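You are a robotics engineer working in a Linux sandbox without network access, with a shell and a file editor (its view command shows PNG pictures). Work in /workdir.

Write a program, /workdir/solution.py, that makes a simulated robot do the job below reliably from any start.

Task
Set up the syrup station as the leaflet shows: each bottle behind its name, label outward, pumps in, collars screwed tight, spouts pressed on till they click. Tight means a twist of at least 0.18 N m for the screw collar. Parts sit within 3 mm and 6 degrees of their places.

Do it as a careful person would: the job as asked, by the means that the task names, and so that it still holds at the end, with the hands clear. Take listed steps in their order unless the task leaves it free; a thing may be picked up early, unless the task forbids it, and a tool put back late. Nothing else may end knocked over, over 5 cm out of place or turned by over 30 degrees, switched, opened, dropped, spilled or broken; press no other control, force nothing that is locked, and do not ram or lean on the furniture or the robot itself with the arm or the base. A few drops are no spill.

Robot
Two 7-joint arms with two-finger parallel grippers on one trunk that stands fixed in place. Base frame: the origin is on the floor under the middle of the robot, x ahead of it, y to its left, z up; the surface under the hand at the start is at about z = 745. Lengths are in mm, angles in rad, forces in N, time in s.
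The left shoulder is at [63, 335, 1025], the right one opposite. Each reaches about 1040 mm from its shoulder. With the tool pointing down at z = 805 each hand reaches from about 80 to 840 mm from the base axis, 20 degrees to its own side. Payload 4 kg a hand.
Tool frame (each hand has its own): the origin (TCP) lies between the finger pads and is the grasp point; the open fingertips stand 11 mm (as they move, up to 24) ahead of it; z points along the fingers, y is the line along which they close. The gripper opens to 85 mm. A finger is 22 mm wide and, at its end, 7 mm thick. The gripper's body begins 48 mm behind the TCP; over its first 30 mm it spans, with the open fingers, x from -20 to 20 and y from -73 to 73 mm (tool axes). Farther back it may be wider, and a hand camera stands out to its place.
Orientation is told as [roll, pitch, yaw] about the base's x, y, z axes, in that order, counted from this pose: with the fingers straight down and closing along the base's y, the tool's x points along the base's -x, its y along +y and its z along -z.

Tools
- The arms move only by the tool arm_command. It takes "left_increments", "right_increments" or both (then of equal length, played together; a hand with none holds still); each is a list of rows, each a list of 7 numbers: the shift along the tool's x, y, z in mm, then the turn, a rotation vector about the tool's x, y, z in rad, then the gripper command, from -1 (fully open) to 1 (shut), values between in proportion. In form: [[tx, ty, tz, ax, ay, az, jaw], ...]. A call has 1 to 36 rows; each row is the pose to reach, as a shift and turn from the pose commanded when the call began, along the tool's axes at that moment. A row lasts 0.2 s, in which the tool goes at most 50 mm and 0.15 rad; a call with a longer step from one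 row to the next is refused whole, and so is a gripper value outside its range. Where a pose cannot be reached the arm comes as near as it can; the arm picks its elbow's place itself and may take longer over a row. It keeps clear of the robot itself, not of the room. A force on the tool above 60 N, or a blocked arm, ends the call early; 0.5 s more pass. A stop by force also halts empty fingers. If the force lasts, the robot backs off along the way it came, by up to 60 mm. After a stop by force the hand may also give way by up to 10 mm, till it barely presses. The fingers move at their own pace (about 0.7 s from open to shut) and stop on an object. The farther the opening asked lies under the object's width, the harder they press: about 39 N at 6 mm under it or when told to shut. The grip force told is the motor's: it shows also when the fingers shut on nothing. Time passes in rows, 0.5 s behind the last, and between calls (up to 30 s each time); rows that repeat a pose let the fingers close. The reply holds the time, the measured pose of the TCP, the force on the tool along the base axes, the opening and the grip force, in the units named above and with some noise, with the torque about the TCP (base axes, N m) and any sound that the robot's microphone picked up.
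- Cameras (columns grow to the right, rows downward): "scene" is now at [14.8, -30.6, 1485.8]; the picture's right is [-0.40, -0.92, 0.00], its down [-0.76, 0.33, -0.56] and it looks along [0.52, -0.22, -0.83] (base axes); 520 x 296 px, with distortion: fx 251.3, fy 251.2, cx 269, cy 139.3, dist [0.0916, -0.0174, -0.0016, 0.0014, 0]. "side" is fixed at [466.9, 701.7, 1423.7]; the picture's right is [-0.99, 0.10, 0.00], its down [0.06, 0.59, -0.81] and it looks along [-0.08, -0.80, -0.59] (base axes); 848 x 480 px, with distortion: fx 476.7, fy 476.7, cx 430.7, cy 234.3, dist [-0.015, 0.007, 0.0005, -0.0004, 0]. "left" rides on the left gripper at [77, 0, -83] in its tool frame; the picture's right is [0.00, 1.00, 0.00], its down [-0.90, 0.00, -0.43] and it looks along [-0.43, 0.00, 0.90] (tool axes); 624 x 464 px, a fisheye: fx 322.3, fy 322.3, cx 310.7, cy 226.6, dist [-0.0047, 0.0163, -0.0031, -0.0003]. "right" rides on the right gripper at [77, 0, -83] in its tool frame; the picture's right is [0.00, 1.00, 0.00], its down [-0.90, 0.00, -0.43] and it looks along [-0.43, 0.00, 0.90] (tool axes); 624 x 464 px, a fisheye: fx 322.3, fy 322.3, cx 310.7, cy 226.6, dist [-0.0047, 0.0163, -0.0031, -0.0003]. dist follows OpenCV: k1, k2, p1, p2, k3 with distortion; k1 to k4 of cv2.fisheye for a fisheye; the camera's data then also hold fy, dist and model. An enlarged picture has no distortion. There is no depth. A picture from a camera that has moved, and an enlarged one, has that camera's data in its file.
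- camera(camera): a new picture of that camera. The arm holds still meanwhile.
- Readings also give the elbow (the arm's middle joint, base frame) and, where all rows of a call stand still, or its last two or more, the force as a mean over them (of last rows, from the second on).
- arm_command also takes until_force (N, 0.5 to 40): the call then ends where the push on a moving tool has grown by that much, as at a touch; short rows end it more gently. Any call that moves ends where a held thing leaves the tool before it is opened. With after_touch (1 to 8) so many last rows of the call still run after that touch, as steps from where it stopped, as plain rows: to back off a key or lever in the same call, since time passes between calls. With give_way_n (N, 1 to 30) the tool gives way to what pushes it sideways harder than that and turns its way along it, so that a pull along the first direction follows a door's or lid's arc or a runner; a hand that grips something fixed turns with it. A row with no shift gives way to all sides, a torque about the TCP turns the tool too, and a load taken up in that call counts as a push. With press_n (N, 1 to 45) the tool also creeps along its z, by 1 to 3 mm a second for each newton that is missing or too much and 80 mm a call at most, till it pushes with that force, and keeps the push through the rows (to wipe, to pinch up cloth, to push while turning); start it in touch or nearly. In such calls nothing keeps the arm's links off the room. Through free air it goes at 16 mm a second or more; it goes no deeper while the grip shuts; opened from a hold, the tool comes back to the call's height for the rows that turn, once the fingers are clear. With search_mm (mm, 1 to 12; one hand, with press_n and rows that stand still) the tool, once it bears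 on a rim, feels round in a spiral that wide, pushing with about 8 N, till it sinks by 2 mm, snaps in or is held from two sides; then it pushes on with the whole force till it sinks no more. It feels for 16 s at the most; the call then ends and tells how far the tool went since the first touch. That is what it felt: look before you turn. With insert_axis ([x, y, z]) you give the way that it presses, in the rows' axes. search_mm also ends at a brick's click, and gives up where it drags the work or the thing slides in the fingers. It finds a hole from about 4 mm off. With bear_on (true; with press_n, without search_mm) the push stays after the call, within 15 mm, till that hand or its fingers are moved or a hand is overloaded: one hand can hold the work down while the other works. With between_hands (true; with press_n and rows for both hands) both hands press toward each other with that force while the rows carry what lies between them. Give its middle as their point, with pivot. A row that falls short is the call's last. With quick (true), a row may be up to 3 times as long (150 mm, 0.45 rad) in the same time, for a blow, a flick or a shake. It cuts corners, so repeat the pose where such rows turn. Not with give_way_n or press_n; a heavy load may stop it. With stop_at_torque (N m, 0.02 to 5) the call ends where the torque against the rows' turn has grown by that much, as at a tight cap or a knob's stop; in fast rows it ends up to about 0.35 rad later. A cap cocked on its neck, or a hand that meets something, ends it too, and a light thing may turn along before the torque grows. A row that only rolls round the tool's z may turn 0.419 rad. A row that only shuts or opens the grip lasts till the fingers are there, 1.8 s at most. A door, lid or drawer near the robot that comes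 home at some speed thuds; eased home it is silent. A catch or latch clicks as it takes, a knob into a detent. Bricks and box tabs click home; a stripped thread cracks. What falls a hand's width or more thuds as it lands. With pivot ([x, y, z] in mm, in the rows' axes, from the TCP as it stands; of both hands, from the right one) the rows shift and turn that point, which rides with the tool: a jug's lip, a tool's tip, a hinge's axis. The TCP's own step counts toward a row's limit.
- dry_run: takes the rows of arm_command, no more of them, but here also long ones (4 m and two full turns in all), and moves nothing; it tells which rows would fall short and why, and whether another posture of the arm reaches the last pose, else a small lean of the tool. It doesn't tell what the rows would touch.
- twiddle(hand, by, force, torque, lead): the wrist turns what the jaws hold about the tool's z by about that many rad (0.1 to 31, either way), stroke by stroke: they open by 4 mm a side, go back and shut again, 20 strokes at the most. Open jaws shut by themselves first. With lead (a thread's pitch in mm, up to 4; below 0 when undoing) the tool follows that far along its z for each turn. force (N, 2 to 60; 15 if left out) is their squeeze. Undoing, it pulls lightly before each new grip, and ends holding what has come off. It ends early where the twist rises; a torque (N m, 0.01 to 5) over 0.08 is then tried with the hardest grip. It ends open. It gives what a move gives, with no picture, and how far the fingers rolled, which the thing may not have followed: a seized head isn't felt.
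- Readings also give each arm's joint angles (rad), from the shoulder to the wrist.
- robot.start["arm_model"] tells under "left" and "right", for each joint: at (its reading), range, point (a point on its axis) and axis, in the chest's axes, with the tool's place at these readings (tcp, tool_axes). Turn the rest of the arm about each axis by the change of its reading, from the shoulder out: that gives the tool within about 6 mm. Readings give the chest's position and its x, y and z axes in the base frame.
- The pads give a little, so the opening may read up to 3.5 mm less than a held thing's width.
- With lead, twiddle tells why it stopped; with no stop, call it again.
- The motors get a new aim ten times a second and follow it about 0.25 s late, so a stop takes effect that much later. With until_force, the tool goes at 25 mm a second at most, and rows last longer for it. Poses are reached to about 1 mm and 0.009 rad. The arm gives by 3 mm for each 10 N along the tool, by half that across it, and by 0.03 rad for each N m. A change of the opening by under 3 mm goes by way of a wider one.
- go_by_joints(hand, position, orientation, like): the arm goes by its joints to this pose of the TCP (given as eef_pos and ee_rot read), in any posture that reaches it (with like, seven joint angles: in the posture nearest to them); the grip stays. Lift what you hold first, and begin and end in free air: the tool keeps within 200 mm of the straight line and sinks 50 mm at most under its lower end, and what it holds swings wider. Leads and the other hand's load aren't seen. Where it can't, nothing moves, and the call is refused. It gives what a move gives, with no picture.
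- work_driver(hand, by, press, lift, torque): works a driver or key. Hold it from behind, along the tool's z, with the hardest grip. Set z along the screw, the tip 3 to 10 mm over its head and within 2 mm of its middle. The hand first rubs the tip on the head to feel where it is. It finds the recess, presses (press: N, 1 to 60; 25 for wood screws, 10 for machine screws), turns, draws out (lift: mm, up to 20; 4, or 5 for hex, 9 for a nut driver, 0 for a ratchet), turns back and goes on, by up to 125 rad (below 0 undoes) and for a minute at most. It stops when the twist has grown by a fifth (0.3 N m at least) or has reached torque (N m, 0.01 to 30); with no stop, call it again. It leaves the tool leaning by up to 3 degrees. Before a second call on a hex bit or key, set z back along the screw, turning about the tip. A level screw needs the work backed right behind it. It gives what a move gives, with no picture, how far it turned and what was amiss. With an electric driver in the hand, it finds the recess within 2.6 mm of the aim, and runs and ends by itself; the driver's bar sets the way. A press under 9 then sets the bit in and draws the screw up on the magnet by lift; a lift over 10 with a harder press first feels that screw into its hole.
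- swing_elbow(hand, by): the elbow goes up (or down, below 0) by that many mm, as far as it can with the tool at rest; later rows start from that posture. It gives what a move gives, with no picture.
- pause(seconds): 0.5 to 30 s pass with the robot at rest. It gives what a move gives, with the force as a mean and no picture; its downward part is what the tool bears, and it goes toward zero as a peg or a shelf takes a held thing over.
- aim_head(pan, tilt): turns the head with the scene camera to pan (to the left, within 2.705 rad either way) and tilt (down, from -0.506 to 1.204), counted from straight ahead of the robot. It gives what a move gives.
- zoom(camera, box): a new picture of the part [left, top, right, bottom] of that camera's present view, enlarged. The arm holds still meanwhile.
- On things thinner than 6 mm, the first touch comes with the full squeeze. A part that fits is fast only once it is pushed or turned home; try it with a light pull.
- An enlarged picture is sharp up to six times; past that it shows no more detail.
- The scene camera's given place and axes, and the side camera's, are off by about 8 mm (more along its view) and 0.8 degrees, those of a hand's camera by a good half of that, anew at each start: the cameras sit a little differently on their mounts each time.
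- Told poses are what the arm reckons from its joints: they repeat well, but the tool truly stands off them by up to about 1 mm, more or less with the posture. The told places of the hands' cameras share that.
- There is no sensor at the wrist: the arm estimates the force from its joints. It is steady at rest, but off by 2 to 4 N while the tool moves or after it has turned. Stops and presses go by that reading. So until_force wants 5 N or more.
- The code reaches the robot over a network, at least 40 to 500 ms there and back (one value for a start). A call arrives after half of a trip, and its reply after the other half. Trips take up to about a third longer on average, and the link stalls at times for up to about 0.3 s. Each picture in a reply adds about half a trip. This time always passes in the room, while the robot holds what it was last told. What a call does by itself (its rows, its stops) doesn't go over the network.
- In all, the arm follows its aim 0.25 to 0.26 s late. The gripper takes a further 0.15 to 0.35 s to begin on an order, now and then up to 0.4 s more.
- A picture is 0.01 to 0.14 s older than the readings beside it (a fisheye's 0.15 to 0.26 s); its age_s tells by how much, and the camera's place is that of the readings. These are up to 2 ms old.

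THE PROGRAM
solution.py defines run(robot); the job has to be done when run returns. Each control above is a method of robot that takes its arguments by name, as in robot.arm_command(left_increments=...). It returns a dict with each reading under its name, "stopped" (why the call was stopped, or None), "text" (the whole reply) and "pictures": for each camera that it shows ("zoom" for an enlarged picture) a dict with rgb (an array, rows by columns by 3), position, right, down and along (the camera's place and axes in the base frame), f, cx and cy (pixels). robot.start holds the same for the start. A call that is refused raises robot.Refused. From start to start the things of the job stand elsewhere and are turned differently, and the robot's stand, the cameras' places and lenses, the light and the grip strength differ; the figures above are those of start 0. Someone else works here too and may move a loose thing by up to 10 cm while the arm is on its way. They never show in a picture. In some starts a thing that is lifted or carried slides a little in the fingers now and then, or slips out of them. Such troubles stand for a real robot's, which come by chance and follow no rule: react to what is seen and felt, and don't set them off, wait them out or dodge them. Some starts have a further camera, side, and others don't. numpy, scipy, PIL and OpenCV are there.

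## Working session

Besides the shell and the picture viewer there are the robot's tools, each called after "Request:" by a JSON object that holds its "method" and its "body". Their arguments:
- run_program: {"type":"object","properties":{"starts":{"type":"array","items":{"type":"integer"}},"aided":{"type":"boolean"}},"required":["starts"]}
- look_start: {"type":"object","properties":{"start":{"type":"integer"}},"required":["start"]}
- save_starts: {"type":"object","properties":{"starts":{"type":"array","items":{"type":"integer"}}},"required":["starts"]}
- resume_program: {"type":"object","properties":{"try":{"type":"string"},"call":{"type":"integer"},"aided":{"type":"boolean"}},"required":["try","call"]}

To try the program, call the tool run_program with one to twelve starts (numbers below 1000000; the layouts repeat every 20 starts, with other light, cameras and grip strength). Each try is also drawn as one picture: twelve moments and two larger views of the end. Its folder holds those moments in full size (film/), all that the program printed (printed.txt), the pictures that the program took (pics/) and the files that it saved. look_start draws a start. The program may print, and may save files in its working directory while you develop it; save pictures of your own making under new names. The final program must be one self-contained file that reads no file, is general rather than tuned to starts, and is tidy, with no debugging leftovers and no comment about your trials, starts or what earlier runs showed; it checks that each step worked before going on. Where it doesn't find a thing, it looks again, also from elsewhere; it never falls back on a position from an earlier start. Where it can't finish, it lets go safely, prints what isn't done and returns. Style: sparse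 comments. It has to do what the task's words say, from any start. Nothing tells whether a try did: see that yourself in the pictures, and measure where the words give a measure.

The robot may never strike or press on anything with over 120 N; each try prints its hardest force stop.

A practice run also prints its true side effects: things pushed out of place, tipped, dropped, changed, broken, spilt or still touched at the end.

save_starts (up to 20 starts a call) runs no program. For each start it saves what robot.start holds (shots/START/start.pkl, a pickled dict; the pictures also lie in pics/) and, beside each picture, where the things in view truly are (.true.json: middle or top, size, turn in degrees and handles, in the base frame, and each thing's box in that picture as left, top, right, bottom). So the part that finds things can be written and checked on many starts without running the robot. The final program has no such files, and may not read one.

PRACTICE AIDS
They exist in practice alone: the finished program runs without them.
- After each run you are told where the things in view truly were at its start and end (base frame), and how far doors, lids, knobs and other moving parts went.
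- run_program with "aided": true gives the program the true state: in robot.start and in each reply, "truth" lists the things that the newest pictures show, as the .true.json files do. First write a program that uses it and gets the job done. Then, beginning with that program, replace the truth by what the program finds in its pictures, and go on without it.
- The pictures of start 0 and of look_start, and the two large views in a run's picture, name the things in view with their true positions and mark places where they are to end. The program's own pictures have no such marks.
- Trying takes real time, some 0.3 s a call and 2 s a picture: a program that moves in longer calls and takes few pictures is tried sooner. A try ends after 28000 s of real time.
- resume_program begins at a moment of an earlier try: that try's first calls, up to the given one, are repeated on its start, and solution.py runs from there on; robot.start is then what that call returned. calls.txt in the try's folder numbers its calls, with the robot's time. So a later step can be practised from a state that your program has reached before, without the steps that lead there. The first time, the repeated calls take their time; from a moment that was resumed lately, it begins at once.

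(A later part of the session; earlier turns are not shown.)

```bash
cd /workdir && sed -n 1280,1642p solution.py
```

```text
            for roll in ROLLS:
                if not any(scene.missing(kind) for kind in kinds):
                    return
                self.use(self.nearer_arm(centre))
                if self.stand_over(centre, 320, roll):
                    views.append(self.arm.look(around(centre, 250)))
                    scene.update(views, KINDS, 0.5 + 0.1 * bool(self.last_seen))
            for kind in filter(scene.missing, kinds):
                scene.find_seated(kind, views)
                if scene.missing(kind) and len(views) > 1:
                    scene.find_fallen(kind, views, centre)

    def relocate(self, thing, reach=12):
        """Looks closely at a thing; tells whether it is still there."""
        view = self.arm.look(around(apply(thing.pose, thing.kind.skin), 6 + reach))
        score, pose = fit_near(thing.kind, thing.pose, self.scene.screened([view], thing), reach)
        if score > 0.5:
            thing.label_known &= apart(pose, thing.pose) < 7
            thing.pose = pose
        return score > 0.5

    def lose(self, thing):
        if thing in self.scene.things:
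            self.scene.things.remove(thing)
        self.last_seen[thing.kind] = np.r_[thing.pose[:2, 3], self.scene.level + 20]

    def faces_front(self, thing):
        return abs(heading((inverse(self.scene.caddy) @ thing.pose)[:3, 0])) < np.radians(4.5)

    def read_label(self, bottle):
        """Turns a bottle's frame so that x points to its label."""
        unseen = np.ones(4, bool)
        self.use(self.nearer_arm(bottle.mark))
        arm, rolls = self.arm, list(np.arange(0.5, 4.9, 0.4))
        bearing = heading(bottle.mark - arm.shoulder)

        def target(roll):
            return bottle.mark - 65 * np.array([np.cos(bearing + roll), np.sin(bearing + roll), 0])

        def promise(roll):
            eye = apply(arm.viewpoint(target(roll), 220, bearing + roll), arm.mount[:3, 3])
            x, y, _ = unit(eye - bottle.mark) @ bottle.pose[:3, :3]
            return ramp(np.array([x, y, -x, -y]), 0.25, 0.35) @ unseen - 0.1 * abs(roll - arm.posture(arm.aim)[2])

        for _ in range(5):
            roll = max(rolls, key=promise)
            rolls.remove(roll)
            if not self.stand_over(target(roll), 220, roll):
                continue
            view, = self.scene.screened([arm.look(around(apply(bottle.pose, bottle.kind.skin), 20))], bottle)
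            score, pose = fit_near(bottle.kind, bottle.pose, [view])
            if score < 0.45 or apart(pose, bottle.pose) > 9:
                break
            bottle.pose = pose
            amounts = print_on_faces(pose, view)
            unseen &= np.isnan(amounts)
            labelled = np.nan_to_num(amounts) > PRINTED
            if labelled.any() or unseen.sum() == 1:
                face = np.nanargmax(amounts) if labelled.any() else unseen.argmax()
                bottle.pose, bottle.label_known = pose @ turn(z=face * PI / 2), True
                return
        self.lose(bottle)
        raise Setback(f"the label of the {bottle.kind.name} was not seen")

    def inspect(self, things):
        """With the hands clear, looks whether labels or nozzles face the front; in doubt, from near by."""
        scene = self.scene
        if things[0].kind is SPOUT and self.link.clicks < 3:
            for thing in things:
                thing.pocket = None
            raise Setback("one was heard to come loose")
        self.park(self.arm)
        poses = [self.head_caddy @ inverse(scene.caddy) @ thing.pose for thing in things]
        view = self.look_from_head(around([apply(pose, t.kind.skin) for pose, t in zip(poses, things)], 25))
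        for thing, pose in zip(things, poses):
            score, pose = fit_near(thing.kind, pose, [view.behind([(self.head_caddy, CADDY)])])
            if thing.kind is SPOUT:
                sure = score > 0.5 and pose[:3, 0] @ self.head_caddy[:3, 0] > np.cos(np.radians(4.5))
            else:
                sure = print_on_faces(pose, view)[0] > PRINTED
            if not sure:
                self.check_fitted(thing, afresh=True)
            thing.proven = True

    def check_fitted(self, thing, afresh=False):
        seen = not afresh and self.relocate(thing, 5)
        for roll in ROLLS:
            if not seen:
                self.use(self.nearer_arm(thing.mark))
                seen = self.stand_over(thing.mark, 200, roll) and self.relocate(thing, 5)
        if not seen:
            self.lose(thing)
            raise Setback(f"the {thing.kind.name} is not seen in its place")
        if afresh and thing.kind in BOTTLES:
            self.read_label(thing)
        if thing.kind.symmetry and not self.faces_front(thing):
            thing.pocket = None
            raise Setback(f"the {thing.kind.name} does not face the front")

    # Handling

    def dislike(self, arm, pick):
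        failures = sum(np.exp(-((pick - tool)[:3, :3] ** 2).sum() / 0.3) for tool in self.tried_grips
                       if apart(pick, tool) < 30)
        return 2 * failures + (0.05 * norm((pick - arm.aim)[:3, 0]) if arm is self.arm else 0.5)

    def plan(self, thing, goals, spare=False):
        """(arm, hold, width, goal in the caddy's frame) for the easiest move to one of the goals, or None."""
        options = grasps(self.arms, thing, goals, spare, self.scene.obstacles(thing), self.dislike) if goals else []
        for arm, hold, width, goal in itertools.islice(options, 6):
            above = shift(z=draw_of(thing.kind, goal) if spare else thing.kind.plunge) @ goal
            if self.way(arm, thing.pose @ inverse(hold), above, thing, hold, width):
                return arm, hold, width, inverse(self.scene.caddy) @ goal
        return None

    def take(self, thing, arm, hold, width):
        kind = thing.kind
        self.use(arm)
        arm.grip(min(arm.opening, width + SPARE))
        self.tried_grips.append(thing.pose @ inverse(hold))
        self.travel(arm, thing.pose @ inverse(hold) @ shift(z=-HOVER))
        arm.grip(width + SPARE)
        self.scene.update([arm.look()], KINDS, 0.62)
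        if thing not in self.scene.things or not self.relocate(thing):
            self.lose(thing)
            raise Setback(f"the {kind.name} is no longer where it was")
        if kind in BOTTLES and (not thing.label_known or any(map(self.scene.missing, BOTTLES))):
            raise Setback("a bottle has been moved")
        pick = thing.pose @ inverse(hold)
        if self.scene.obstacles(thing).gaps(apply(pick, hand_skin(width + SPARE, 8))).min() < 0:
            raise Setback(f"there is no room for the fingers beside the {kind.name}")
        arm.feel(pick, 12)
        if apart(arm.pose, pick) < 3:
            arm.grip(0)
        if arm.opening > 0 or abs(arm.gap - width) > 3:
            self.let_go(width)
            self.lose(thing)
            raise Setback(f"the fingers did not close on the {kind.name}")
        self.load, self.hold, self.held_gap = thing, inverse(arm.pose) @ thing.pose, arm.gap
        if kind is SPOUT and thing.pose[2, 3] > self.scene.level + 150:  # a twist frees it; a pull would lift the bottle
            arm.move(thing.pose @ turn(z=0.2) @ inverse(self.hold), arm.aim)

    def let_go(self, width):
        arm = self.arm
        arm.grip(min(85, max(width + SPARE, arm.gap + 6 * (arm.opening == 0))))
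        self.load = None
        arm.move(arm.aim @ shift(z=-HOVER), stride=25)

    def check_load(self):
        """Looks how the load sits in the fingers; tells how far it has slid."""
        arm, kind, before = self.arm, self.load.kind, self.hold
        self.load.pose = arm.pose @ before
        if arm.gap < self.held_gap - 3:
            arm.play([arm.aim] * 3)
        if arm.gap < 3:
            raise Setback(f"the {kind.name} slipped out")
        guess = before
        if arm.gap < self.held_gap - 3:  # it has slid down to a thinner part
            guess = before @ shift(z=kind.grip_floor + 10 - kind.skin[:, 2].max())
        view = arm.look(around(apply(arm.pose @ guess, kind.skin), 12))
        score, hold = fit_held(kind, arm.pose, arm.gap, guess, view)
        if score < 0.4 or apply(hold, kind.skin)[:, 2].min() > finger_reach(arm.gap) - 4:
            raise Setback(f"the {kind.name} sits badly in the fingers")
        self.hold, self.held_gap, self.load.pose = hold, arm.gap, arm.pose @ hold
        return norm(apply(hold, kind.skin) - apply(before, kind.skin)).max()

    def carry(self, goal):
        arm = self.arm
        for _ in range(5):
            legs = self.way(arm, arm.aim, goal, self.load, self.hold, self.held_gap)
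            if legs is None:
                break
            for leg in legs:
                arm.move(leg, stride=24)
                if self.check_load() > 4:
                    break
            else:
                return
        raise Setback(f"the {self.load.kind.name} could not be carried to its place")

    def insert(self, seat, pocket):
        """Lowers the load onto its seat, feeling about for the way in, and lets go."""
        arm, thing, kind = self.arm, self.load, self.load.kind
        base = self.scene.fitted(BOTTLES if kind is PUMP else [PUMP], pocket)
        if base:
            self.relocate(base, 5)
            seat = pose_of([*base.pose[:2, 3], seat[2, 3]], seat[:3, :3])
        step = 2.0 if kind in BOTTLES else 1.3
        tries = [0j] + [step * k * np.exp(2j * PI * n / (5 * k)) for k in (1, 2) for n in range(5 * k)]
        for aside in tries:
            goal = shift(aside.real, aside.imag) @ seat @ inverse(self.hold)
            arm.move(shift(z=arm.aim[2, 3] - goal[2, 3]) @ goal, stride=10)
            clicks = self.link.clicks
            arm.feel(shift(z=-7) @ goal, 12 if kind in (COLLAR, SPOUT) else 8)
            high = arm.pose[2, 3] - goal[2, 3]
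            if abs(arm.gap - self.held_gap) > 3:
                self.let_go(self.held_gap)
                self.lose(thing)
                raise Setback(f"the {kind.name} slipped")
            if self.link.clicks > clicks if kind is SPOUT else high < (3 if kind is COLLAR else 6):
                break
            arm.move(shift(z=max(high + 6, 16 * (kind is SPOUT))) @ goal, stride=10)
            self.check_load()
        else:
            raise Setback(f"the {kind.name} did not go into its place")
        thing.pose, thing.pocket, thing.proven = seat, pocket, False
        self.let_go(self.held_gap)

    def put_down(self, rest=None):
        """Sets the load down in the open or, failing that, where it is."""
        arm, thing = self.arm, self.load
        if rest is None and abs(arm.gap - self.held_gap) < 3:
            obstacles, least = self.scene.obstacles(thing), np.inf
            for cost, pose in spun(thing.kind, self.scene.rests(thing)):
                cost += effort(arm, pose @ inverse(self.hold), round(arm.gap), 20, obstacles)
                if cost < least:
                    least, rest = cost, pose
        if rest is not None:
            with suppress(Setback):
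                self.carry(shift(z=draw_of(thing.kind, rest)) @ rest)
        if arm.gap > 3:
            lowest = apply(arm.aim @ self.hold, thing.kind.skin)[:, 2].min()
            arm.feel(shift(z=self.scene.level - 2 - lowest) @ arm.aim, 6)
        thing.pose = arm.pose @ self.hold
        self.lose(thing)
        self.let_go(self.held_gap)

    def relay(self, thing, seat):
        """Moves a thing that cannot go straight to its seat into the open, better turned; tells whether it could."""
        rests, pose = [], thing.pose
        for cost, thing.pose in self.scene.rests(thing):
            if tilt_of(thing.pose) > 1 and self.plan(thing, [(0, seat)]):
                rests.append((2, thing.pose))
            elif thing.kind is not PUMP:
                rests.append((cost, thing.pose))
        thing.pose = pose
        if plan := self.plan(thing, rests, spare=True):
            self.take(thing, *plan[:3])
            self.put_down(self.scene.caddy @ plan[3])
        return plan is not None

    def install(self, wanted):
        """Fits one of the wanted (kind, pocket)."""
        scene = self.scene
        self.hunt(list(dict(wanted)))
        pairs = [(thing, pocket) for kind, pocket in wanted for thing in scene.loose(kind) if scene.free(pocket, thing)]
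        if wanted[0][0] not in BOTTLES:
            pairs.sort(key=lambda pair: apart(pair[0].pose, scene.caddy) - 1000 * tilt_of(pair[0].pose))
        for thing, pocket in pairs:
            if thing.kind in BOTTLES and not thing.label_known:
                self.read_label(thing)
            if plan := self.plan(thing, [(0, scene.seat(thing.kind, pocket))]):
                self.take(thing, *plan[:3])
                self.carry(shift(z=thing.kind.plunge) @ scene.caddy @ plan[3])
                self.insert(scene.caddy @ plan[3], pocket)
                self.check_fitted(thing)
                return
        if not any(self.relay(thing, scene.seat(thing.kind, pocket)) for thing, pocket in dict(pairs).items()):
            raise Impasse("it cannot be reached" if pairs else "it was not found")

    # Screwing

    def collar_depth(self, collar):
        """Looks how far a collar is down its thread."""
        views = self.scene.screened([self.arm.look(around(collar.mark, 35))], collar)
        poses = [shift(z=z) @ collar.pose for z in range(-8, 13, 2)]
        found = search(COLLAR.solids, COLLAR.tint, poses, grid(0.7, 4, 4, 0), views, 0.6)
        score, pose = best_fit(COLLAR.solids, found[:3], views, ANYHOW[:3])
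        if score < 0.45:
            raise Setback("the collar is not seen on its bottle")
        collar.pose = pose
        return self.scene.level + COLLAR.seat - pose[2, 3]

    def roll(self, angle, sink, step):
        shares = np.linspace(0, 1, int(abs(angle) / step) + 2)[1:]
        rows = [self.arm.aim @ shift(z=share * sink) @ turn(z=share * angle) for share in shares]
        if trouble := self.arm.play(rows + rows[-1:]):
            raise Setback(f"the {self.arm.side} wrist was stopped: {trouble}")

    def stroke(self, angle, sink):
        """Grips the collar, turns it and opens; gives the twist that it bore."""
        arm = self.arm
        arm.grip(0)
        if abs(arm.gap - COLLAR.width) > 3:
            raise Setback("the fingers did not close on the collar")
        if arm.reading("grip_force") > 36:  # the pads are to slip long before the thread could strip
            arm.grip(COLLAR.width - 6 * 32 / arm.reading("grip_force"))
        self.roll(angle, sink, 0.22)
        borne = arm.reading("ft_torque")[2]
        arm.grip(COLLAR.width + SPARE)
        return borne - arm.reading("ft_torque")[2]

    def screw(self, collar):
        self.use(self.nearer_arm(collar.mark))
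        arm, proofs = self.arm, 0

        def stance(lift):
            height = lift + 1.5 + finger_reach(COLLAR.width)
            return tool_pose(collar.pose[:3, 3] + height * UP, heading(collar.mark - arm.shoulder) + 0.6 + STROKE)

        arm.grip(COLLAR.width + SPARE)
        self.travel(arm, stance(60))
        to_go = max(0, THREAD_LENGTH - self.collar_depth(collar))
        arm.feel(stance(0), 12)
        try:
            for count in range(12):
                angle = STROKE if to_go > 0 else 2.4 - 0.09 * count
                sink = min(to_go, THREAD_PITCH * angle / (2 * PI))
                proofs += self.stroke(angle, sink) > SURE_TWIST
                to_go -= sink
                if proofs == 2:
                    break
                self.roll(-angle, 0, 0.3)
        finally:
            self.let_go(COLLAR.width)
        if self.collar_depth(collar) < THREAD_LENGTH - 2 or proofs < 2:
            raise Setback("it is not tight yet")
        collar.proven = True

    # The job

    def steps_left(self):
        """What is still to do, in the leaflet's order, as (words, action)."""
        if self.scene is None:
            return [("set up the station", self.find_station)]
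        steps = [(f"measure the caddy with the {arm.side} hand", partial(self.calibrate, arm))
                 for arm in self.arms[::-1] if arm.caddy is None]
        for kinds in (self.names, [PUMP] * 3, [COLLAR] * 3, [SPOUT] * 3):
            parts = [self.scene.fitted(kinds, k) for k in range(3)]
            names = [f"the {kind.name}" + (kind is not bottle) * f" of the {bottle.name}"
                     for kind, bottle in zip(kinds, self.names)]
            wanted = [(kinds[k], k) for k in ((2, 1, 0) if kinds is self.names else (0, 1, 2)) if not parts[k]]
            steps += [(f"fit {names[k]}", partial(self.install, wanted)) for _, k in wanted]
            unproven = [k for k in (2, 1, 0) if not (parts[k] and parts[k].proven)]
            if COLLAR in kinds:
                steps += [(f"tighten {names[k]}", partial(self.screw, parts[k])) for k in unproven]
            elif PUMP not in kinds and unproven:
                steps.append((f"check the {'spouts' if SPOUT in kinds else 'labels'}", partial(self.inspect, parts)))
        return steps

    def attempt(self, words, action):
        """Tells how much patience the attempt has cost."""
        try:
            action()
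        except (Setback, self.link.robot.Refused) as trouble:
            print(f"Could not {words}: {trouble}.")
            return getattr(trouble, "weight", 1)
        return 1

    def work(self):
        spent = Counter()
        while (steps := self.steps_left()) and spent[steps[0][0]] < 10:
            spent[steps[0][0]] += self.attempt(*steps[0])
            if self.load:
                self.attempt(f"put the {self.load.kind.name} down", self.put_down)
        if self.arm and not self.load:
            self.attempt("draw the hand back", partial(self.park, self.arm))
        return [words for words, _ in steps]


def run(robot):
    left = Job(robot).work()
    print("Not done: " + "; ".join(left) + "." if left else "The syrup station is set up.")
```

Request:
{"method": "run_program", "body": {"starts": [100,101,102,103,104,105,106,107,108,109]}}

```text
start 100: the program ran to its end; ended at 729 s after 399 calls; force stops 0; side effects: none; picture: runs/022_start100/film.png
truly, at the start (base frame, mm): caramel syrup bottle middle [419.0, 132.0, 822.0], turned -170.0 degrees; syrup pump middle [525.0, -320.0, 845.0], turned -90.0 degrees; mint syrup bottle middle [510.0, 80.0, 822.0], turned -102.0 degrees; syrup pump middle [525.0, -375.0, 845.0], turned -90.0 degrees; raspberry syrup bottle middle [365.0, 65.0, 822.0], turned -85.0 degrees; syrup pump middle [525.0, -430.0, 845.0], turned -90.0 degrees; screw collar middle [430.0, -295.0, 766.0], turned -90.0 degrees; pump spout middle [345.0, -295.0, 768.0], turned -90.0 degrees; screw collar middle [430.0, -363.0, 766.0], turned -90.0 degrees; pump spout middle [345.0, -363.0, 768.0], turned -90.0 degrees; screw collar middle [430.0, -431.0, 766.0], turned -90.0 degrees; pump spout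 middle [345.0, -431.0, 768.0], turned -90.0 degrees; syrup caddy middle [475.0, -125.0, 775.0], turned -90.0 degrees; teal parts board middle [435.0, -125.0, 814.0], turned -90.0 degrees; syrup station leaflet middle [717.0, 127.0, 878.0], turned -95.0 degrees
truly, at the end (base frame, mm): caramel syrup bottle middle [476.0, -45.0, 830.0], turned -92.0 degrees; syrup pump middle [476.0, -45.0, 857.0], turned -93.0 degrees; mint syrup bottle middle [476.0, -125.0, 830.0], turned -92.0 degrees; syrup pump middle [476.0, -125.0, 857.0], turned -99.0 degrees; raspberry syrup bottle middle [475.0, -205.0, 830.0], turned -92.0 degrees; syrup pump middle [476.0, -205.0, 857.0], turned -92.0 degrees; screw collar middle [476.0, -45.0, 891.0], turned 38.0 degrees; pump spout middle [461.0, -45.0, 938.0], turned -90.0 degrees; screw collar middle [476.0, -125.0, 891.0], turned -136.0 degrees; pump spout middle [460.0, -125.0, 938.0], turned -90.0 degrees; screw collar middle [475.0, -205.0, 891.0], turned -86.0 degrees; pump spout middle [461.0, -205.0, 938.0], turned -91.0 degrees
The syrup station is set up.

start 101: the program ran to its end; ended at 1081 s after 550 calls; force stops 0; side effects: none; picture: runs/022_start101/film.png
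truly, at the start (base frame, mm): caramel syrup bottle middle [499.0, 156.0, 822.0], turned 124.0 degrees; syrup pump middle [625.0, -320.0, 845.0], turned -90.0 degrees; mint syrup bottle middle [598.0, 72.0, 822.0], turned 151.0 degrees; syrup pump middle [625.0, -375.0, 845.0], turned -90.0 degrees; raspberry syrup bottle middle [465.0, 65.0, 822.0], turned -85.0 degrees; syrup pump middle [625.0, -430.0, 845.0], turned -90.0 degrees; screw collar middle [530.0, -295.0, 766.0], turned -90.0 degrees; pump spout middle [445.0, -295.0, 768.0], turned -90.0 degrees; screw collar middle [530.0, -363.0, 766.0], turned -90.0 degrees; pump spout middle [455.0, -382.0, 768.0], turned 83.0 degrees; screw collar middle [530.0, -431.0, 766.0], turned -90.0 degrees; pump spout middle [435.0, -443.0, 768.0], turned -128.0 degrees; teal parts board middle [535.0, -125.0, 814.0], turned -90.0 degrees; syrup caddy middle [575.0, -125.0, 775.0], turned -90.0 degrees
truly, at the end (base frame, mm): caramel syrup bottle middle [576.0, -45.0, 830.0], turned -92.0 degrees; syrup pump middle [576.0, -44.0, 857.0], turned -97.0 degrees; mint syrup bottle middle [575.0, -125.0, 830.0], turned -92.0 degrees; syrup pump middle [576.0, -124.0, 857.0], turned -95.0 degrees; raspberry syrup bottle middle [575.0, -205.0, 830.0], turned -91.0 degrees; syrup pump middle [575.0, -205.0, 857.0], turned -91.0 degrees; screw collar middle [576.0, -45.0, 891.0], turned -85.0 degrees; pump spout middle [561.0, -44.0, 938.0], turned -89.0 degrees; screw collar middle [575.0, -125.0, 891.0], turned -98.0 degrees; pump spout middle [560.0, -125.0, 938.0], turned -88.0 degrees; screw collar middle [575.0, -205.0, 891.0], turned -76.0 degrees; pump spout middle [559.0, -205.0, 938.0], turned -89.0 degrees
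Could not fit the raspberry bottle: a bottle has been moved.
Could not tighten the collar of the caramel bottle: it is not tight yet.
The syrup station is set up.

start 102: the program ran to its end; ended at 747 s after 408 calls; force stops 0; side effects: none; picture: runs/022_start102/film.png
truly, at the start (base frame, mm): caramel syrup bottle middle [408.0, 369.0, 822.0], turned -76.0 degrees; syrup pump middle [525.0, -120.0, 845.0], turned -90.0 degrees; mint syrup bottle middle [496.0, 294.0, 822.0], turned -102.0 degrees; syrup pump middle [525.0, -175.0, 845.0], turned -90.0 degrees; raspberry syrup bottle middle [357.0, 284.0, 822.0], turned -95.0 degrees; syrup pump middle [525.0, -230.0, 845.0], turned -90.0 degrees; screw collar middle [430.0, -95.0, 766.0], turned -90.0 degrees; pump spout middle [337.0, -90.0, 768.0], turned 2.0 degrees; screw collar middle [430.0, -163.0, 766.0], turned -90.0 degrees; pump spout middle [345.0, -163.0, 768.0], turned -90.0 degrees; screw collar middle [430.0, -231.0, 766.0], turned -90.0 degrees; pump spout middle [345.0, -231.0, 768.0], turned -90.0 degrees; syrup station leaflet middle [703.0, 257.0, 878.0], turned -89.0 degrees; syrup caddy middle [475.0, 75.0, 775.0], turned -90.0 degrees; teal parts board middle [435.0, 75.0, 814.0], turned -90.0 degrees
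truly, at the end (base frame, mm): caramel syrup bottle middle [475.0, 155.0, 830.0], turned -92.0 degrees; syrup pump middle [476.0, 155.0, 857.0], turned -91.0 degrees; mint syrup bottle middle [475.0, 75.0, 830.0], turned -92.0 degrees; syrup pump middle [475.0, 75.0, 857.0], turned -83.0 degrees; raspberry syrup bottle middle [475.0, -5.0, 830.0], turned -90.0 degrees; syrup pump middle [476.0, -5.0, 857.0], turned -87.0 degrees; screw collar middle [475.0, 155.0, 891.0], turned -105.0 degrees; pump spout middle [460.0, 155.0, 938.0], turned -90.0 degrees; screw collar middle [475.0, 75.0, 891.0], turned -85.0 degrees; pump spout middle [460.0, 75.0, 938.0], turned -91.0 degrees; screw collar middle [475.0, -5.0, 891.0], turned -108.0 degrees; pump spout middle [460.0, -5.0, 938.0], turned -89.0 degrees
The syrup station is set up.

start 103: the program ran to its end; ended at 850 s after 451 calls; force stops 0; side effects: none; picture: runs/022_start103/film.png
truly, at the start (base frame, mm): caramel syrup bottle middle [465.0, 210.0, 822.0], turned -82.0 degrees; syrup pump middle [575.0, -270.0, 845.0], turned -90.0 degrees; mint syrup bottle middle [560.0, 130.0, 822.0], turned -102.0 degrees; syrup pump middle [575.0, -325.0, 845.0], turned -90.0 degrees; raspberry syrup bottle middle [415.0, 115.0, 822.0], turned -85.0 degrees; syrup pump middle [575.0, -380.0, 845.0], turned -90.0 degrees; screw collar middle [480.0, -245.0, 766.0], turned -90.0 degrees; pump spout middle [395.0, -245.0, 768.0], turned -90.0 degrees; screw collar middle [480.0, -313.0, 766.0], turned -90.0 degrees; pump spout middle [395.0, -313.0, 768.0], turned -90.0 degrees; screw collar middle [489.0, -385.0, 766.0], turned -69.0 degrees; pump spout middle [395.0, -381.0,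 768.0], turned -90.0 degrees; syrup caddy middle [525.0, -75.0, 775.0], turned -90.0 degrees; teal parts board middle [485.0, -75.0, 814.0], turned -90.0 degrees; syrup station leaflet middle [772.0, 152.0, 878.0], turned -87.0 degrees
truly, at the end (base frame, mm): caramel syrup bottle middle [525.0, 4.0, 830.0], turned -92.0 degrees; syrup pump middle [525.0, 5.0, 857.0], turned -107.0 degrees; mint syrup bottle middle [525.0, -76.0, 830.0], turned -92.0 degrees; syrup pump middle [525.0, -76.0, 857.0], turned -91.0 degrees; raspberry syrup bottle middle [525.0, -156.0, 830.0], turned -92.0 degrees; syrup pump middle [525.0, -156.0, 857.0], turned -91.0 degrees; screw collar middle [525.0, 4.0, 891.0], turned -118.0 degrees; pump spout middle [510.0, 5.0, 938.0], turned -90.0 degrees; screw collar middle [525.0, -76.0, 891.0], turned -54.0 degrees; pump spout middle [509.0, -76.0, 938.0], turned -90.0 degrees; screw collar middle [525.0, -156.0, 891.0], turned -85.0 degrees; pump spout middle [509.0, -156.0, 938.0], turned -90.0 degrees
Could not fit the pump of the caramel bottle: the right arm was stopped: stopped in row 8 (right hand): the held thing left the tool; the commanded pose is now the measured one.
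The syrup station is set up.

start 104: the program ran to its end; ended at 914 s after 497 calls; force stops 0; side effects: none; picture: runs/022_start104/film.png
truly, at the start (base frame, mm): caramel syrup bottle middle [515.0, 160.0, 822.0], turned -82.0 degrees; syrup pump middle [625.0, -320.0, 845.0], turned -90.0 degrees; mint syrup bottle middle [610.0, 80.0, 822.0], turned -102.0 degrees; syrup pump middle [625.0, -375.0, 845.0], turned -90.0 degrees; raspberry syrup bottle middle [478.0, 53.0, 822.0], turned 69.0 degrees; syrup pump middle [625.0, -430.0, 845.0], turned -90.0 degrees; screw collar middle [530.0, -295.0, 766.0], turned -90.0 degrees; pump spout middle [445.0, -295.0, 768.0], turned -90.0 degrees; screw collar middle [530.0, -363.0, 766.0], turned -90.0 degrees; pump spout middle [445.0, -363.0, 768.0], turned -90.0 degrees; screw collar middle [511.0, -426.0, 766.0], turned -90.0 degrees; pump spout middle [445.0, -431.0, 768.0], turned -90.0 degrees; syrup caddy middle [575.0, -125.0, 775.0], turned -90.0 degrees; teal parts board middle [535.0, -125.0, 814.0], turned -90.0 degrees; syrup station leaflet middle [860.0, 116.0, 878.0], turned -93.0 degrees
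truly, at the end (base frame, mm): caramel syrup bottle middle [575.0, -46.0, 830.0], turned -92.0 degrees; syrup pump middle [575.0, -45.0, 857.0], turned -99.0 degrees; mint syrup bottle middle [575.0, -126.0, 830.0], turned -92.0 degrees; syrup pump middle [575.0, -126.0, 857.0], turned -88.0 degrees; raspberry syrup bottle middle [575.0, -205.0, 830.0], turned -90.0 degrees; syrup pump middle [575.0, -205.0, 857.0], turned -86.0 degrees; screw collar middle [575.0, -46.0, 891.0], turned -18.0 degrees; pump spout middle [560.0, -45.0, 938.0], turned -91.0 degrees; screw collar middle [575.0, -126.0, 891.0], turned 5.0 degrees; pump spout middle [559.0, -126.0, 938.0], turned -91.0 degrees; screw collar middle [575.0, -205.0, 891.0], turned -86.0 degrees; pump spout middle [559.0, -205.0, 938.0], turned -90.0 degrees
Could not tighten the collar of the mint bottle: it is not tight yet.
The syrup station is set up.

start 105: the program ran to its end; ended at 769 s after 429 calls; force stops 0; side effects: none; picture: runs/022_start105/film.png
truly, at the start (base frame, mm): caramel syrup bottle middle [445.0, 364.0, 822.0], turned -169.0 degrees; syrup pump middle [575.0, -120.0, 845.0], turned -90.0 degrees; mint syrup bottle middle [571.0, 277.0, 822.0], turned -135.0 degrees; syrup pump middle [575.0, -175.0, 845.0], turned -90.0 degrees; raspberry syrup bottle middle [415.0, 265.0, 822.0], turned -85.0 degrees; syrup pump middle [575.0, -230.0, 845.0], turned -90.0 degrees; screw collar middle [480.0, -95.0, 766.0], turned -90.0 degrees; pump spout middle [397.0, -69.0, 768.0], turned -172.0 degrees; screw collar middle [480.0, -163.0, 766.0], turned -90.0 degrees; pump spout middle [395.0, -163.0, 768.0], turned -90.0 degrees; screw collar middle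 [480.0, -231.0, 766.0], turned -90.0 degrees; pump spout middle [404.0, -221.0, 768.0], turned -72.0 degrees; syrup caddy middle [525.0, 75.0, 775.0], turned -90.0 degrees; teal parts board middle [485.0, 75.0, 814.0], turned -90.0 degrees
truly, at the end (base frame, mm): caramel syrup bottle middle [525.0, 155.0, 830.0], turned -92.0 degrees; syrup pump middle [526.0, 155.0, 857.0], turned -85.0 degrees; mint syrup bottle middle [525.0, 75.0, 830.0], turned -92.0 degrees; syrup pump middle [526.0, 75.0, 857.0], turned -95.0 degrees; raspberry syrup bottle middle [525.0, -5.0, 830.0], turned -92.0 degrees; syrup pump middle [525.0, -5.0, 857.0], turned -84.0 degrees; screw collar middle [525.0, 155.0, 891.0], turned -122.0 degrees; pump spout middle [511.0, 155.0, 938.0], turned -90.0 degrees; screw collar middle [525.0, 75.0, 891.0], turned -47.0 degrees; pump spout middle [510.0, 74.0, 938.0], turned -89.0 degrees; screw collar middle [525.0, -5.0, 891.0], turned -65.0 degrees; pump spout middle [509.0, -5.0, 938.0], turned -91.0 degrees
The syrup station is set up.

start 106: the program ran to its end; ended at 736 s after 416 calls; force stops 0; side effects: none; picture: runs/022_start106/film.png
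truly, at the start (base frame, mm): caramel syrup bottle middle [465.0, 210.0, 822.0], turned -82.0 degrees; syrup pump middle [575.0, -270.0, 845.0], turned -90.0 degrees; mint syrup bottle middle [560.0, 130.0, 822.0], turned -102.0 degrees; syrup pump middle [575.0, -325.0, 845.0], turned -90.0 degrees; raspberry syrup bottle middle [404.0, 100.0, 822.0], turned 92.0 degrees; syrup pump middle [575.0, -380.0, 845.0], turned -90.0 degrees; screw collar middle [480.0, -245.0, 766.0], turned -90.0 degrees; pump spout middle [387.0, -247.0, 768.0], turned -30.0 degrees; screw collar middle [480.0, -313.0, 766.0], turned -90.0 degrees; pump spout middle [395.0, -313.0, 768.0], turned -90.0 degrees; screw collar middle [480.0, -381.0, 766.0], turned -90.0 degrees; pump spout middle [395.0, -381.0, 768.0], turned -90.0 degrees; syrup caddy middle [525.0, -75.0, 775.0], turned -90.0 degrees; teal parts board middle [485.0, -75.0, 814.0], turned -90.0 degrees; syrup station leaflet middle [811.0, 190.0, 878.0], turned -92.0 degrees
truly, at the end (base frame, mm): caramel syrup bottle middle [525.0, 5.0, 830.0], turned -92.0 degrees; syrup pump middle [526.0, 5.0, 857.0], turned -96.0 degrees; mint syrup bottle middle [525.0, -75.0, 830.0], turned -92.0 degrees; syrup pump middle [525.0, -74.0, 857.0], turned -96.0 degrees; raspberry syrup bottle middle [525.0, -155.0, 830.0], turned -91.0 degrees; syrup pump middle [525.0, -156.0, 857.0], turned -91.0 degrees; screw collar middle [525.0, 5.0, 891.0], turned 30.0 degrees; pump spout middle [511.0, 5.0, 938.0], turned -91.0 degrees; screw collar middle [525.0, -75.0, 891.0], turned 29.0 degrees; pump spout middle [510.0, -74.0, 938.0], turned -90.0 degrees; screw collar middle [525.0, -155.0, 891.0], turned -117.0 degrees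; pump spout middle [510.0, -155.0, 938.0], turned -91.0 degrees
Could not fit the raspberry bottle: a bottle has been moved.
The syrup station is set up.

start 107: the program ran to its end; ended at 823 s after 418 calls; force stops 0; side effects: none; picture: runs/022_start107/film.png
truly, at the start (base frame, mm): caramel syrup bottle middle [458.0, 145.0, 822.0], turned 35.0 degrees; syrup pump middle [575.0, -320.0, 845.0], turned -90.0 degrees; mint syrup bottle middle [560.0, 80.0, 822.0], turned -102.0 degrees; syrup pump middle [575.0, -375.0, 845.0], turned -90.0 degrees; raspberry syrup bottle middle [415.0, 65.0, 822.0], turned -85.0 degrees; syrup pump middle [575.0, -430.0, 845.0], turned -90.0 degrees; screw collar middle [480.0, -295.0, 766.0], turned -90.0 degrees; pump spout middle [395.0, -295.0, 768.0], turned -90.0 degrees; screw collar middle [480.0, -363.0, 766.0], turned -90.0 degrees; pump spout middle [408.0, -368.0, 768.0], turned 35.0 degrees; screw collar middle [480.0, -431.0, 766.0], turned -90.0 degrees; pump spout middle [395.0, -431.0, 768.0], turned -90.0 degrees; syrup caddy middle [525.0, -125.0, 775.0], turned -90.0 degrees; teal parts board middle [485.0, -125.0, 814.0], turned -90.0 degrees
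truly, at the end (base frame, mm): caramel syrup bottle middle [525.0, -45.0, 830.0], turned -92.0 degrees; syrup pump middle [526.0, -45.0, 857.0], turned -97.0 degrees; mint syrup bottle middle [525.0, -124.0, 830.0], turned -90.0 degrees; syrup pump middle [525.0, -125.0, 857.0], turned -100.0 degrees; raspberry syrup bottle middle [525.0, -204.0, 830.0], turned -90.0 degrees; syrup pump middle [524.0, -205.0, 857.0], turned -90.0 degrees; screw collar middle [525.0, -45.0, 891.0], turned 16.0 degrees; pump spout middle [511.0, -45.0, 938.0], turned -90.0 degrees; screw collar middle [525.0, -124.0, 891.0], turned -108.0 degrees; pump spout middle [509.0, -124.0, 938.0], turned -91.0 degrees; screw collar middle [525.0, -204.0, 891.0], turned -85.0 degrees; pump spout middle [509.0, -204.0, 938.0], turned -90.0 degrees
Could not fit the collar of the mint bottle: there is no room for the fingers beside the collar.
The syrup station is set up.

start 108: the program ran to its end; ended at 960 s after 451 calls; force stops 0; side effects: none; picture: runs/022_start108/film.png
truly, at the start (base frame, mm): caramel syrup bottle middle [522.0, 369.0, 822.0], turned -131.0 degrees; syrup pump middle [625.0, -120.0, 845.0], turned -90.0 degrees; mint syrup bottle middle [596.0, 282.0, 822.0], turned 98.0 degrees; syrup pump middle [625.0, -175.0, 845.0], turned -90.0 degrees; raspberry syrup bottle middle [465.0, 265.0, 822.0], turned -85.0 degrees; syrup pump middle [625.0, -230.0, 845.0], turned -90.0 degrees; screw collar middle [517.0, -100.0, 766.0], turned 154.0 degrees; pump spout middle [445.0, -95.0, 768.0], turned -90.0 degrees; screw collar middle [530.0, -163.0, 766.0], turned -90.0 degrees; pump spout middle [445.0, -163.0, 768.0], turned -90.0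 degrees; screw collar middle [525.0, -249.0, 766.0], turned 96.0 degrees; pump spout middle [445.0, -231.0, 768.0], turned -90.0 degrees; syrup caddy middle [575.0, 75.0, 775.0], turned -90.0 degrees; teal parts board middle [535.0, 75.0, 814.0], turned -90.0 degrees
truly, at the end (base frame, mm): caramel syrup bottle middle [576.0, 154.0, 830.0], turned -92.0 degrees; syrup pump middle [577.0, 154.0, 857.0], turned -84.0 degrees; mint syrup bottle middle [576.0, 74.0, 830.0], turned -92.0 degrees; syrup pump middle [576.0, 73.0, 857.0], turned -90.0 degrees; raspberry syrup bottle middle [575.0, -6.0, 830.0], turned -92.0 degrees; syrup pump middle [575.0, -6.0, 857.0], turned -98.0 degrees; screw collar middle [576.0, 154.0, 891.0], turned 122.0 degrees; pump spout middle [561.0, 154.0, 938.0], turned -90.0 degrees; screw collar middle [576.0, 74.0, 891.0], turned -120.0 degrees; pump spout middle [560.0, 73.0, 938.0], turned -91.0 degrees; screw collar middle [575.0, -6.0, 891.0], turned 107.0 degrees; pump spout middle [560.0, -6.0, 938.0], turned -90.0 degrees
The syrup station is set up.

start 109: the program ran to its end; ended at 864 s after 391 calls; force stops 0; side effects: none; picture: runs/022_start109/film.png
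truly, at the start (base frame, mm): caramel syrup bottle middle [415.0, 210.0, 822.0], turned -82.0 degrees; syrup pump middle [525.0, -270.0, 845.0], turned -90.0 degrees; mint syrup bottle middle [510.0, 130.0, 822.0], turned -102.0 degrees; syrup pump middle [525.0, -325.0, 845.0], turned -90.0 degrees; raspberry syrup bottle middle [365.0, 115.0, 822.0], turned -85.0 degrees; syrup pump middle [525.0, -380.0, 845.0], turned -90.0 degrees; screw collar middle [430.0, -245.0, 766.0], turned -90.0 degrees; pump spout middle [350.0, -256.0, 768.0], turned 85.0 degrees; screw collar middle [430.0, -313.0, 766.0], turned -90.0 degrees; pump spout middle [345.0, -313.0, 768.0], turned -90.0 degrees; screw collar middle [430.0, -381.0, 766.0], turned -90.0 degrees; pump spout middle [344.0, -385.0, 768.0], turned -168.0 degrees; syrup station leaflet middle [735.0, 155.0, 878.0], turned -99.0 degrees; syrup caddy middle [475.0, -75.0, 775.0], turned -90.0 degrees; teal parts board middle [435.0, -75.0, 814.0], turned -90.0 degrees
truly, at the end (base frame, mm): caramel syrup bottle middle [476.0, 5.0, 830.0], turned -92.0 degrees; syrup pump middle [476.0, 5.0, 857.0], turned -116.0 degrees; mint syrup bottle middle [475.0, -75.0, 830.0], turned -92.0 degrees; syrup pump middle [475.0, -76.0, 857.0], turned -70.0 degrees; raspberry syrup bottle middle [475.0, -154.0, 830.0], turned -90.0 degrees; syrup pump middle [476.0, -154.0, 857.0], turned -94.0 degrees; screw collar middle [476.0, 5.0, 891.0], turned 47.0 degrees; pump spout middle [461.0, 5.0, 938.0], turned -89.0 degrees; screw collar middle [475.0, -75.0, 891.0], turned 4.0 degrees; pump spout middle [460.0, -76.0, 938.0], turned -89.0 degrees; screw collar middle [475.0, -154.0, 891.0], turned -98.0 degrees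; pump spout middle [460.0, -154.0, 938.0], turned -89.0 degrees
The syrup station is set up.
```

```bash
cd /workdir && cp solution.py v/sol_022.py; cat t9.py; ls runs/022_start100 runs/022_start100/film | head -40; cat cl; cat sm
```

```text
import pickle,glob,sys
for r in sys.argv[1:]:
    out=[];last={}
    for f in sorted(glob.glob(f'runs/{r}/rec/*.pkl')):
        d=pickle.load(open(f,'rb'))
        for t in d['truth'] or []:
            if 'collar' in t['name'] and 885<t['centre'][2]<900:
                k=round(t['centre'][1]/20)
                v=(t['centre'][2],t['yaw'])
                if last.get(k)!=v: out.append('#%s y%.0f z%s yaw%s'%(f[-7:-4],t['centre'][1],*v)); last[k]=v; ex=t
    print(r,out)
print(ex)
runs/022_start100:
calls.txt
film
film.png
pics
printed.txt
solution.py

runs/022_start100/film:
00_0s.png
01_23s.png
02_64s.png
03_88s.png
04_131s.png
05_165s.png
06_234s.png
07_291s.png
08_406s.png
09_505s.png
10_666s.png
11_729s.png
#!/usr/bin/env python
import sys,re
r,a,b=sys.argv[1],int(sys.argv[2]),int(sys.argv[3])
for l in open(f'/workdir/runs/{r}/calls.log'):
    if a<=int(l.split()[0])<=b and (len(sys.argv)>4 or l.split()[1] not in('zoom','camera')):
        l=l.replace('arm_command ','').replace(', ',' ').replace("'",'').replace('stop_at_torque: ','T').replace('until_force: ','U')
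        l=re.sub(r' el \[.*?\]','',l); l=re.sub(r'r \[\S+ \S+ (\S+)\]',r'y\1',l); l=re.sub(r'stopped in row (\d+) \(\w+ hand\)',r'STOP\1',l)
        print(l.strip()[:190])
#!/bin/bash
# summary of a batch
for r in /workdir/runs/$1*; do echo "== $(basename $r) grip $(grep -o "gap [0-9.]* [0-9.]*" $r/calls.log | awk '{print $NF}' | sort -n | tail -1) $(grep END $r/log.txt | cut -c1-60)"
grep -E "SETBACK" $r/log.txt | grep -v -E " (install|screw) " | sed -E 's/\(.*\) SETBACK/:/' | cut -c1-130 | head -${2:-12}; grep -E "screw.*SETBACK|PRINT (Not|The)|Error" $r/log.txt | cut -c1-130
grep -E "heard: (thud|crack|pop)|left the tool" $r/calls.log | sed -E "s/ (arm_command|pause) .*q7 \S+//" | cut -c1-110 | head -8
python - $r <<'PY'
import sys,re,numpy as np
for l in open(sys.argv[1]+'/log.txt'):
    m=re.search(r'held#(\d+) (\w+) (\S+) \[.*?\] d \[(.*?)\] \[(.*?)\]',l)
    if m:
        d=np.array(m.group(4).split(),float); a=np.array(m.group(5).split(),float)
        if abs(d).max()>3 or abs(a).max()>4 or float(m.group(3))<.5: print('  slide',l.strip()[4:150])
PY
done
```

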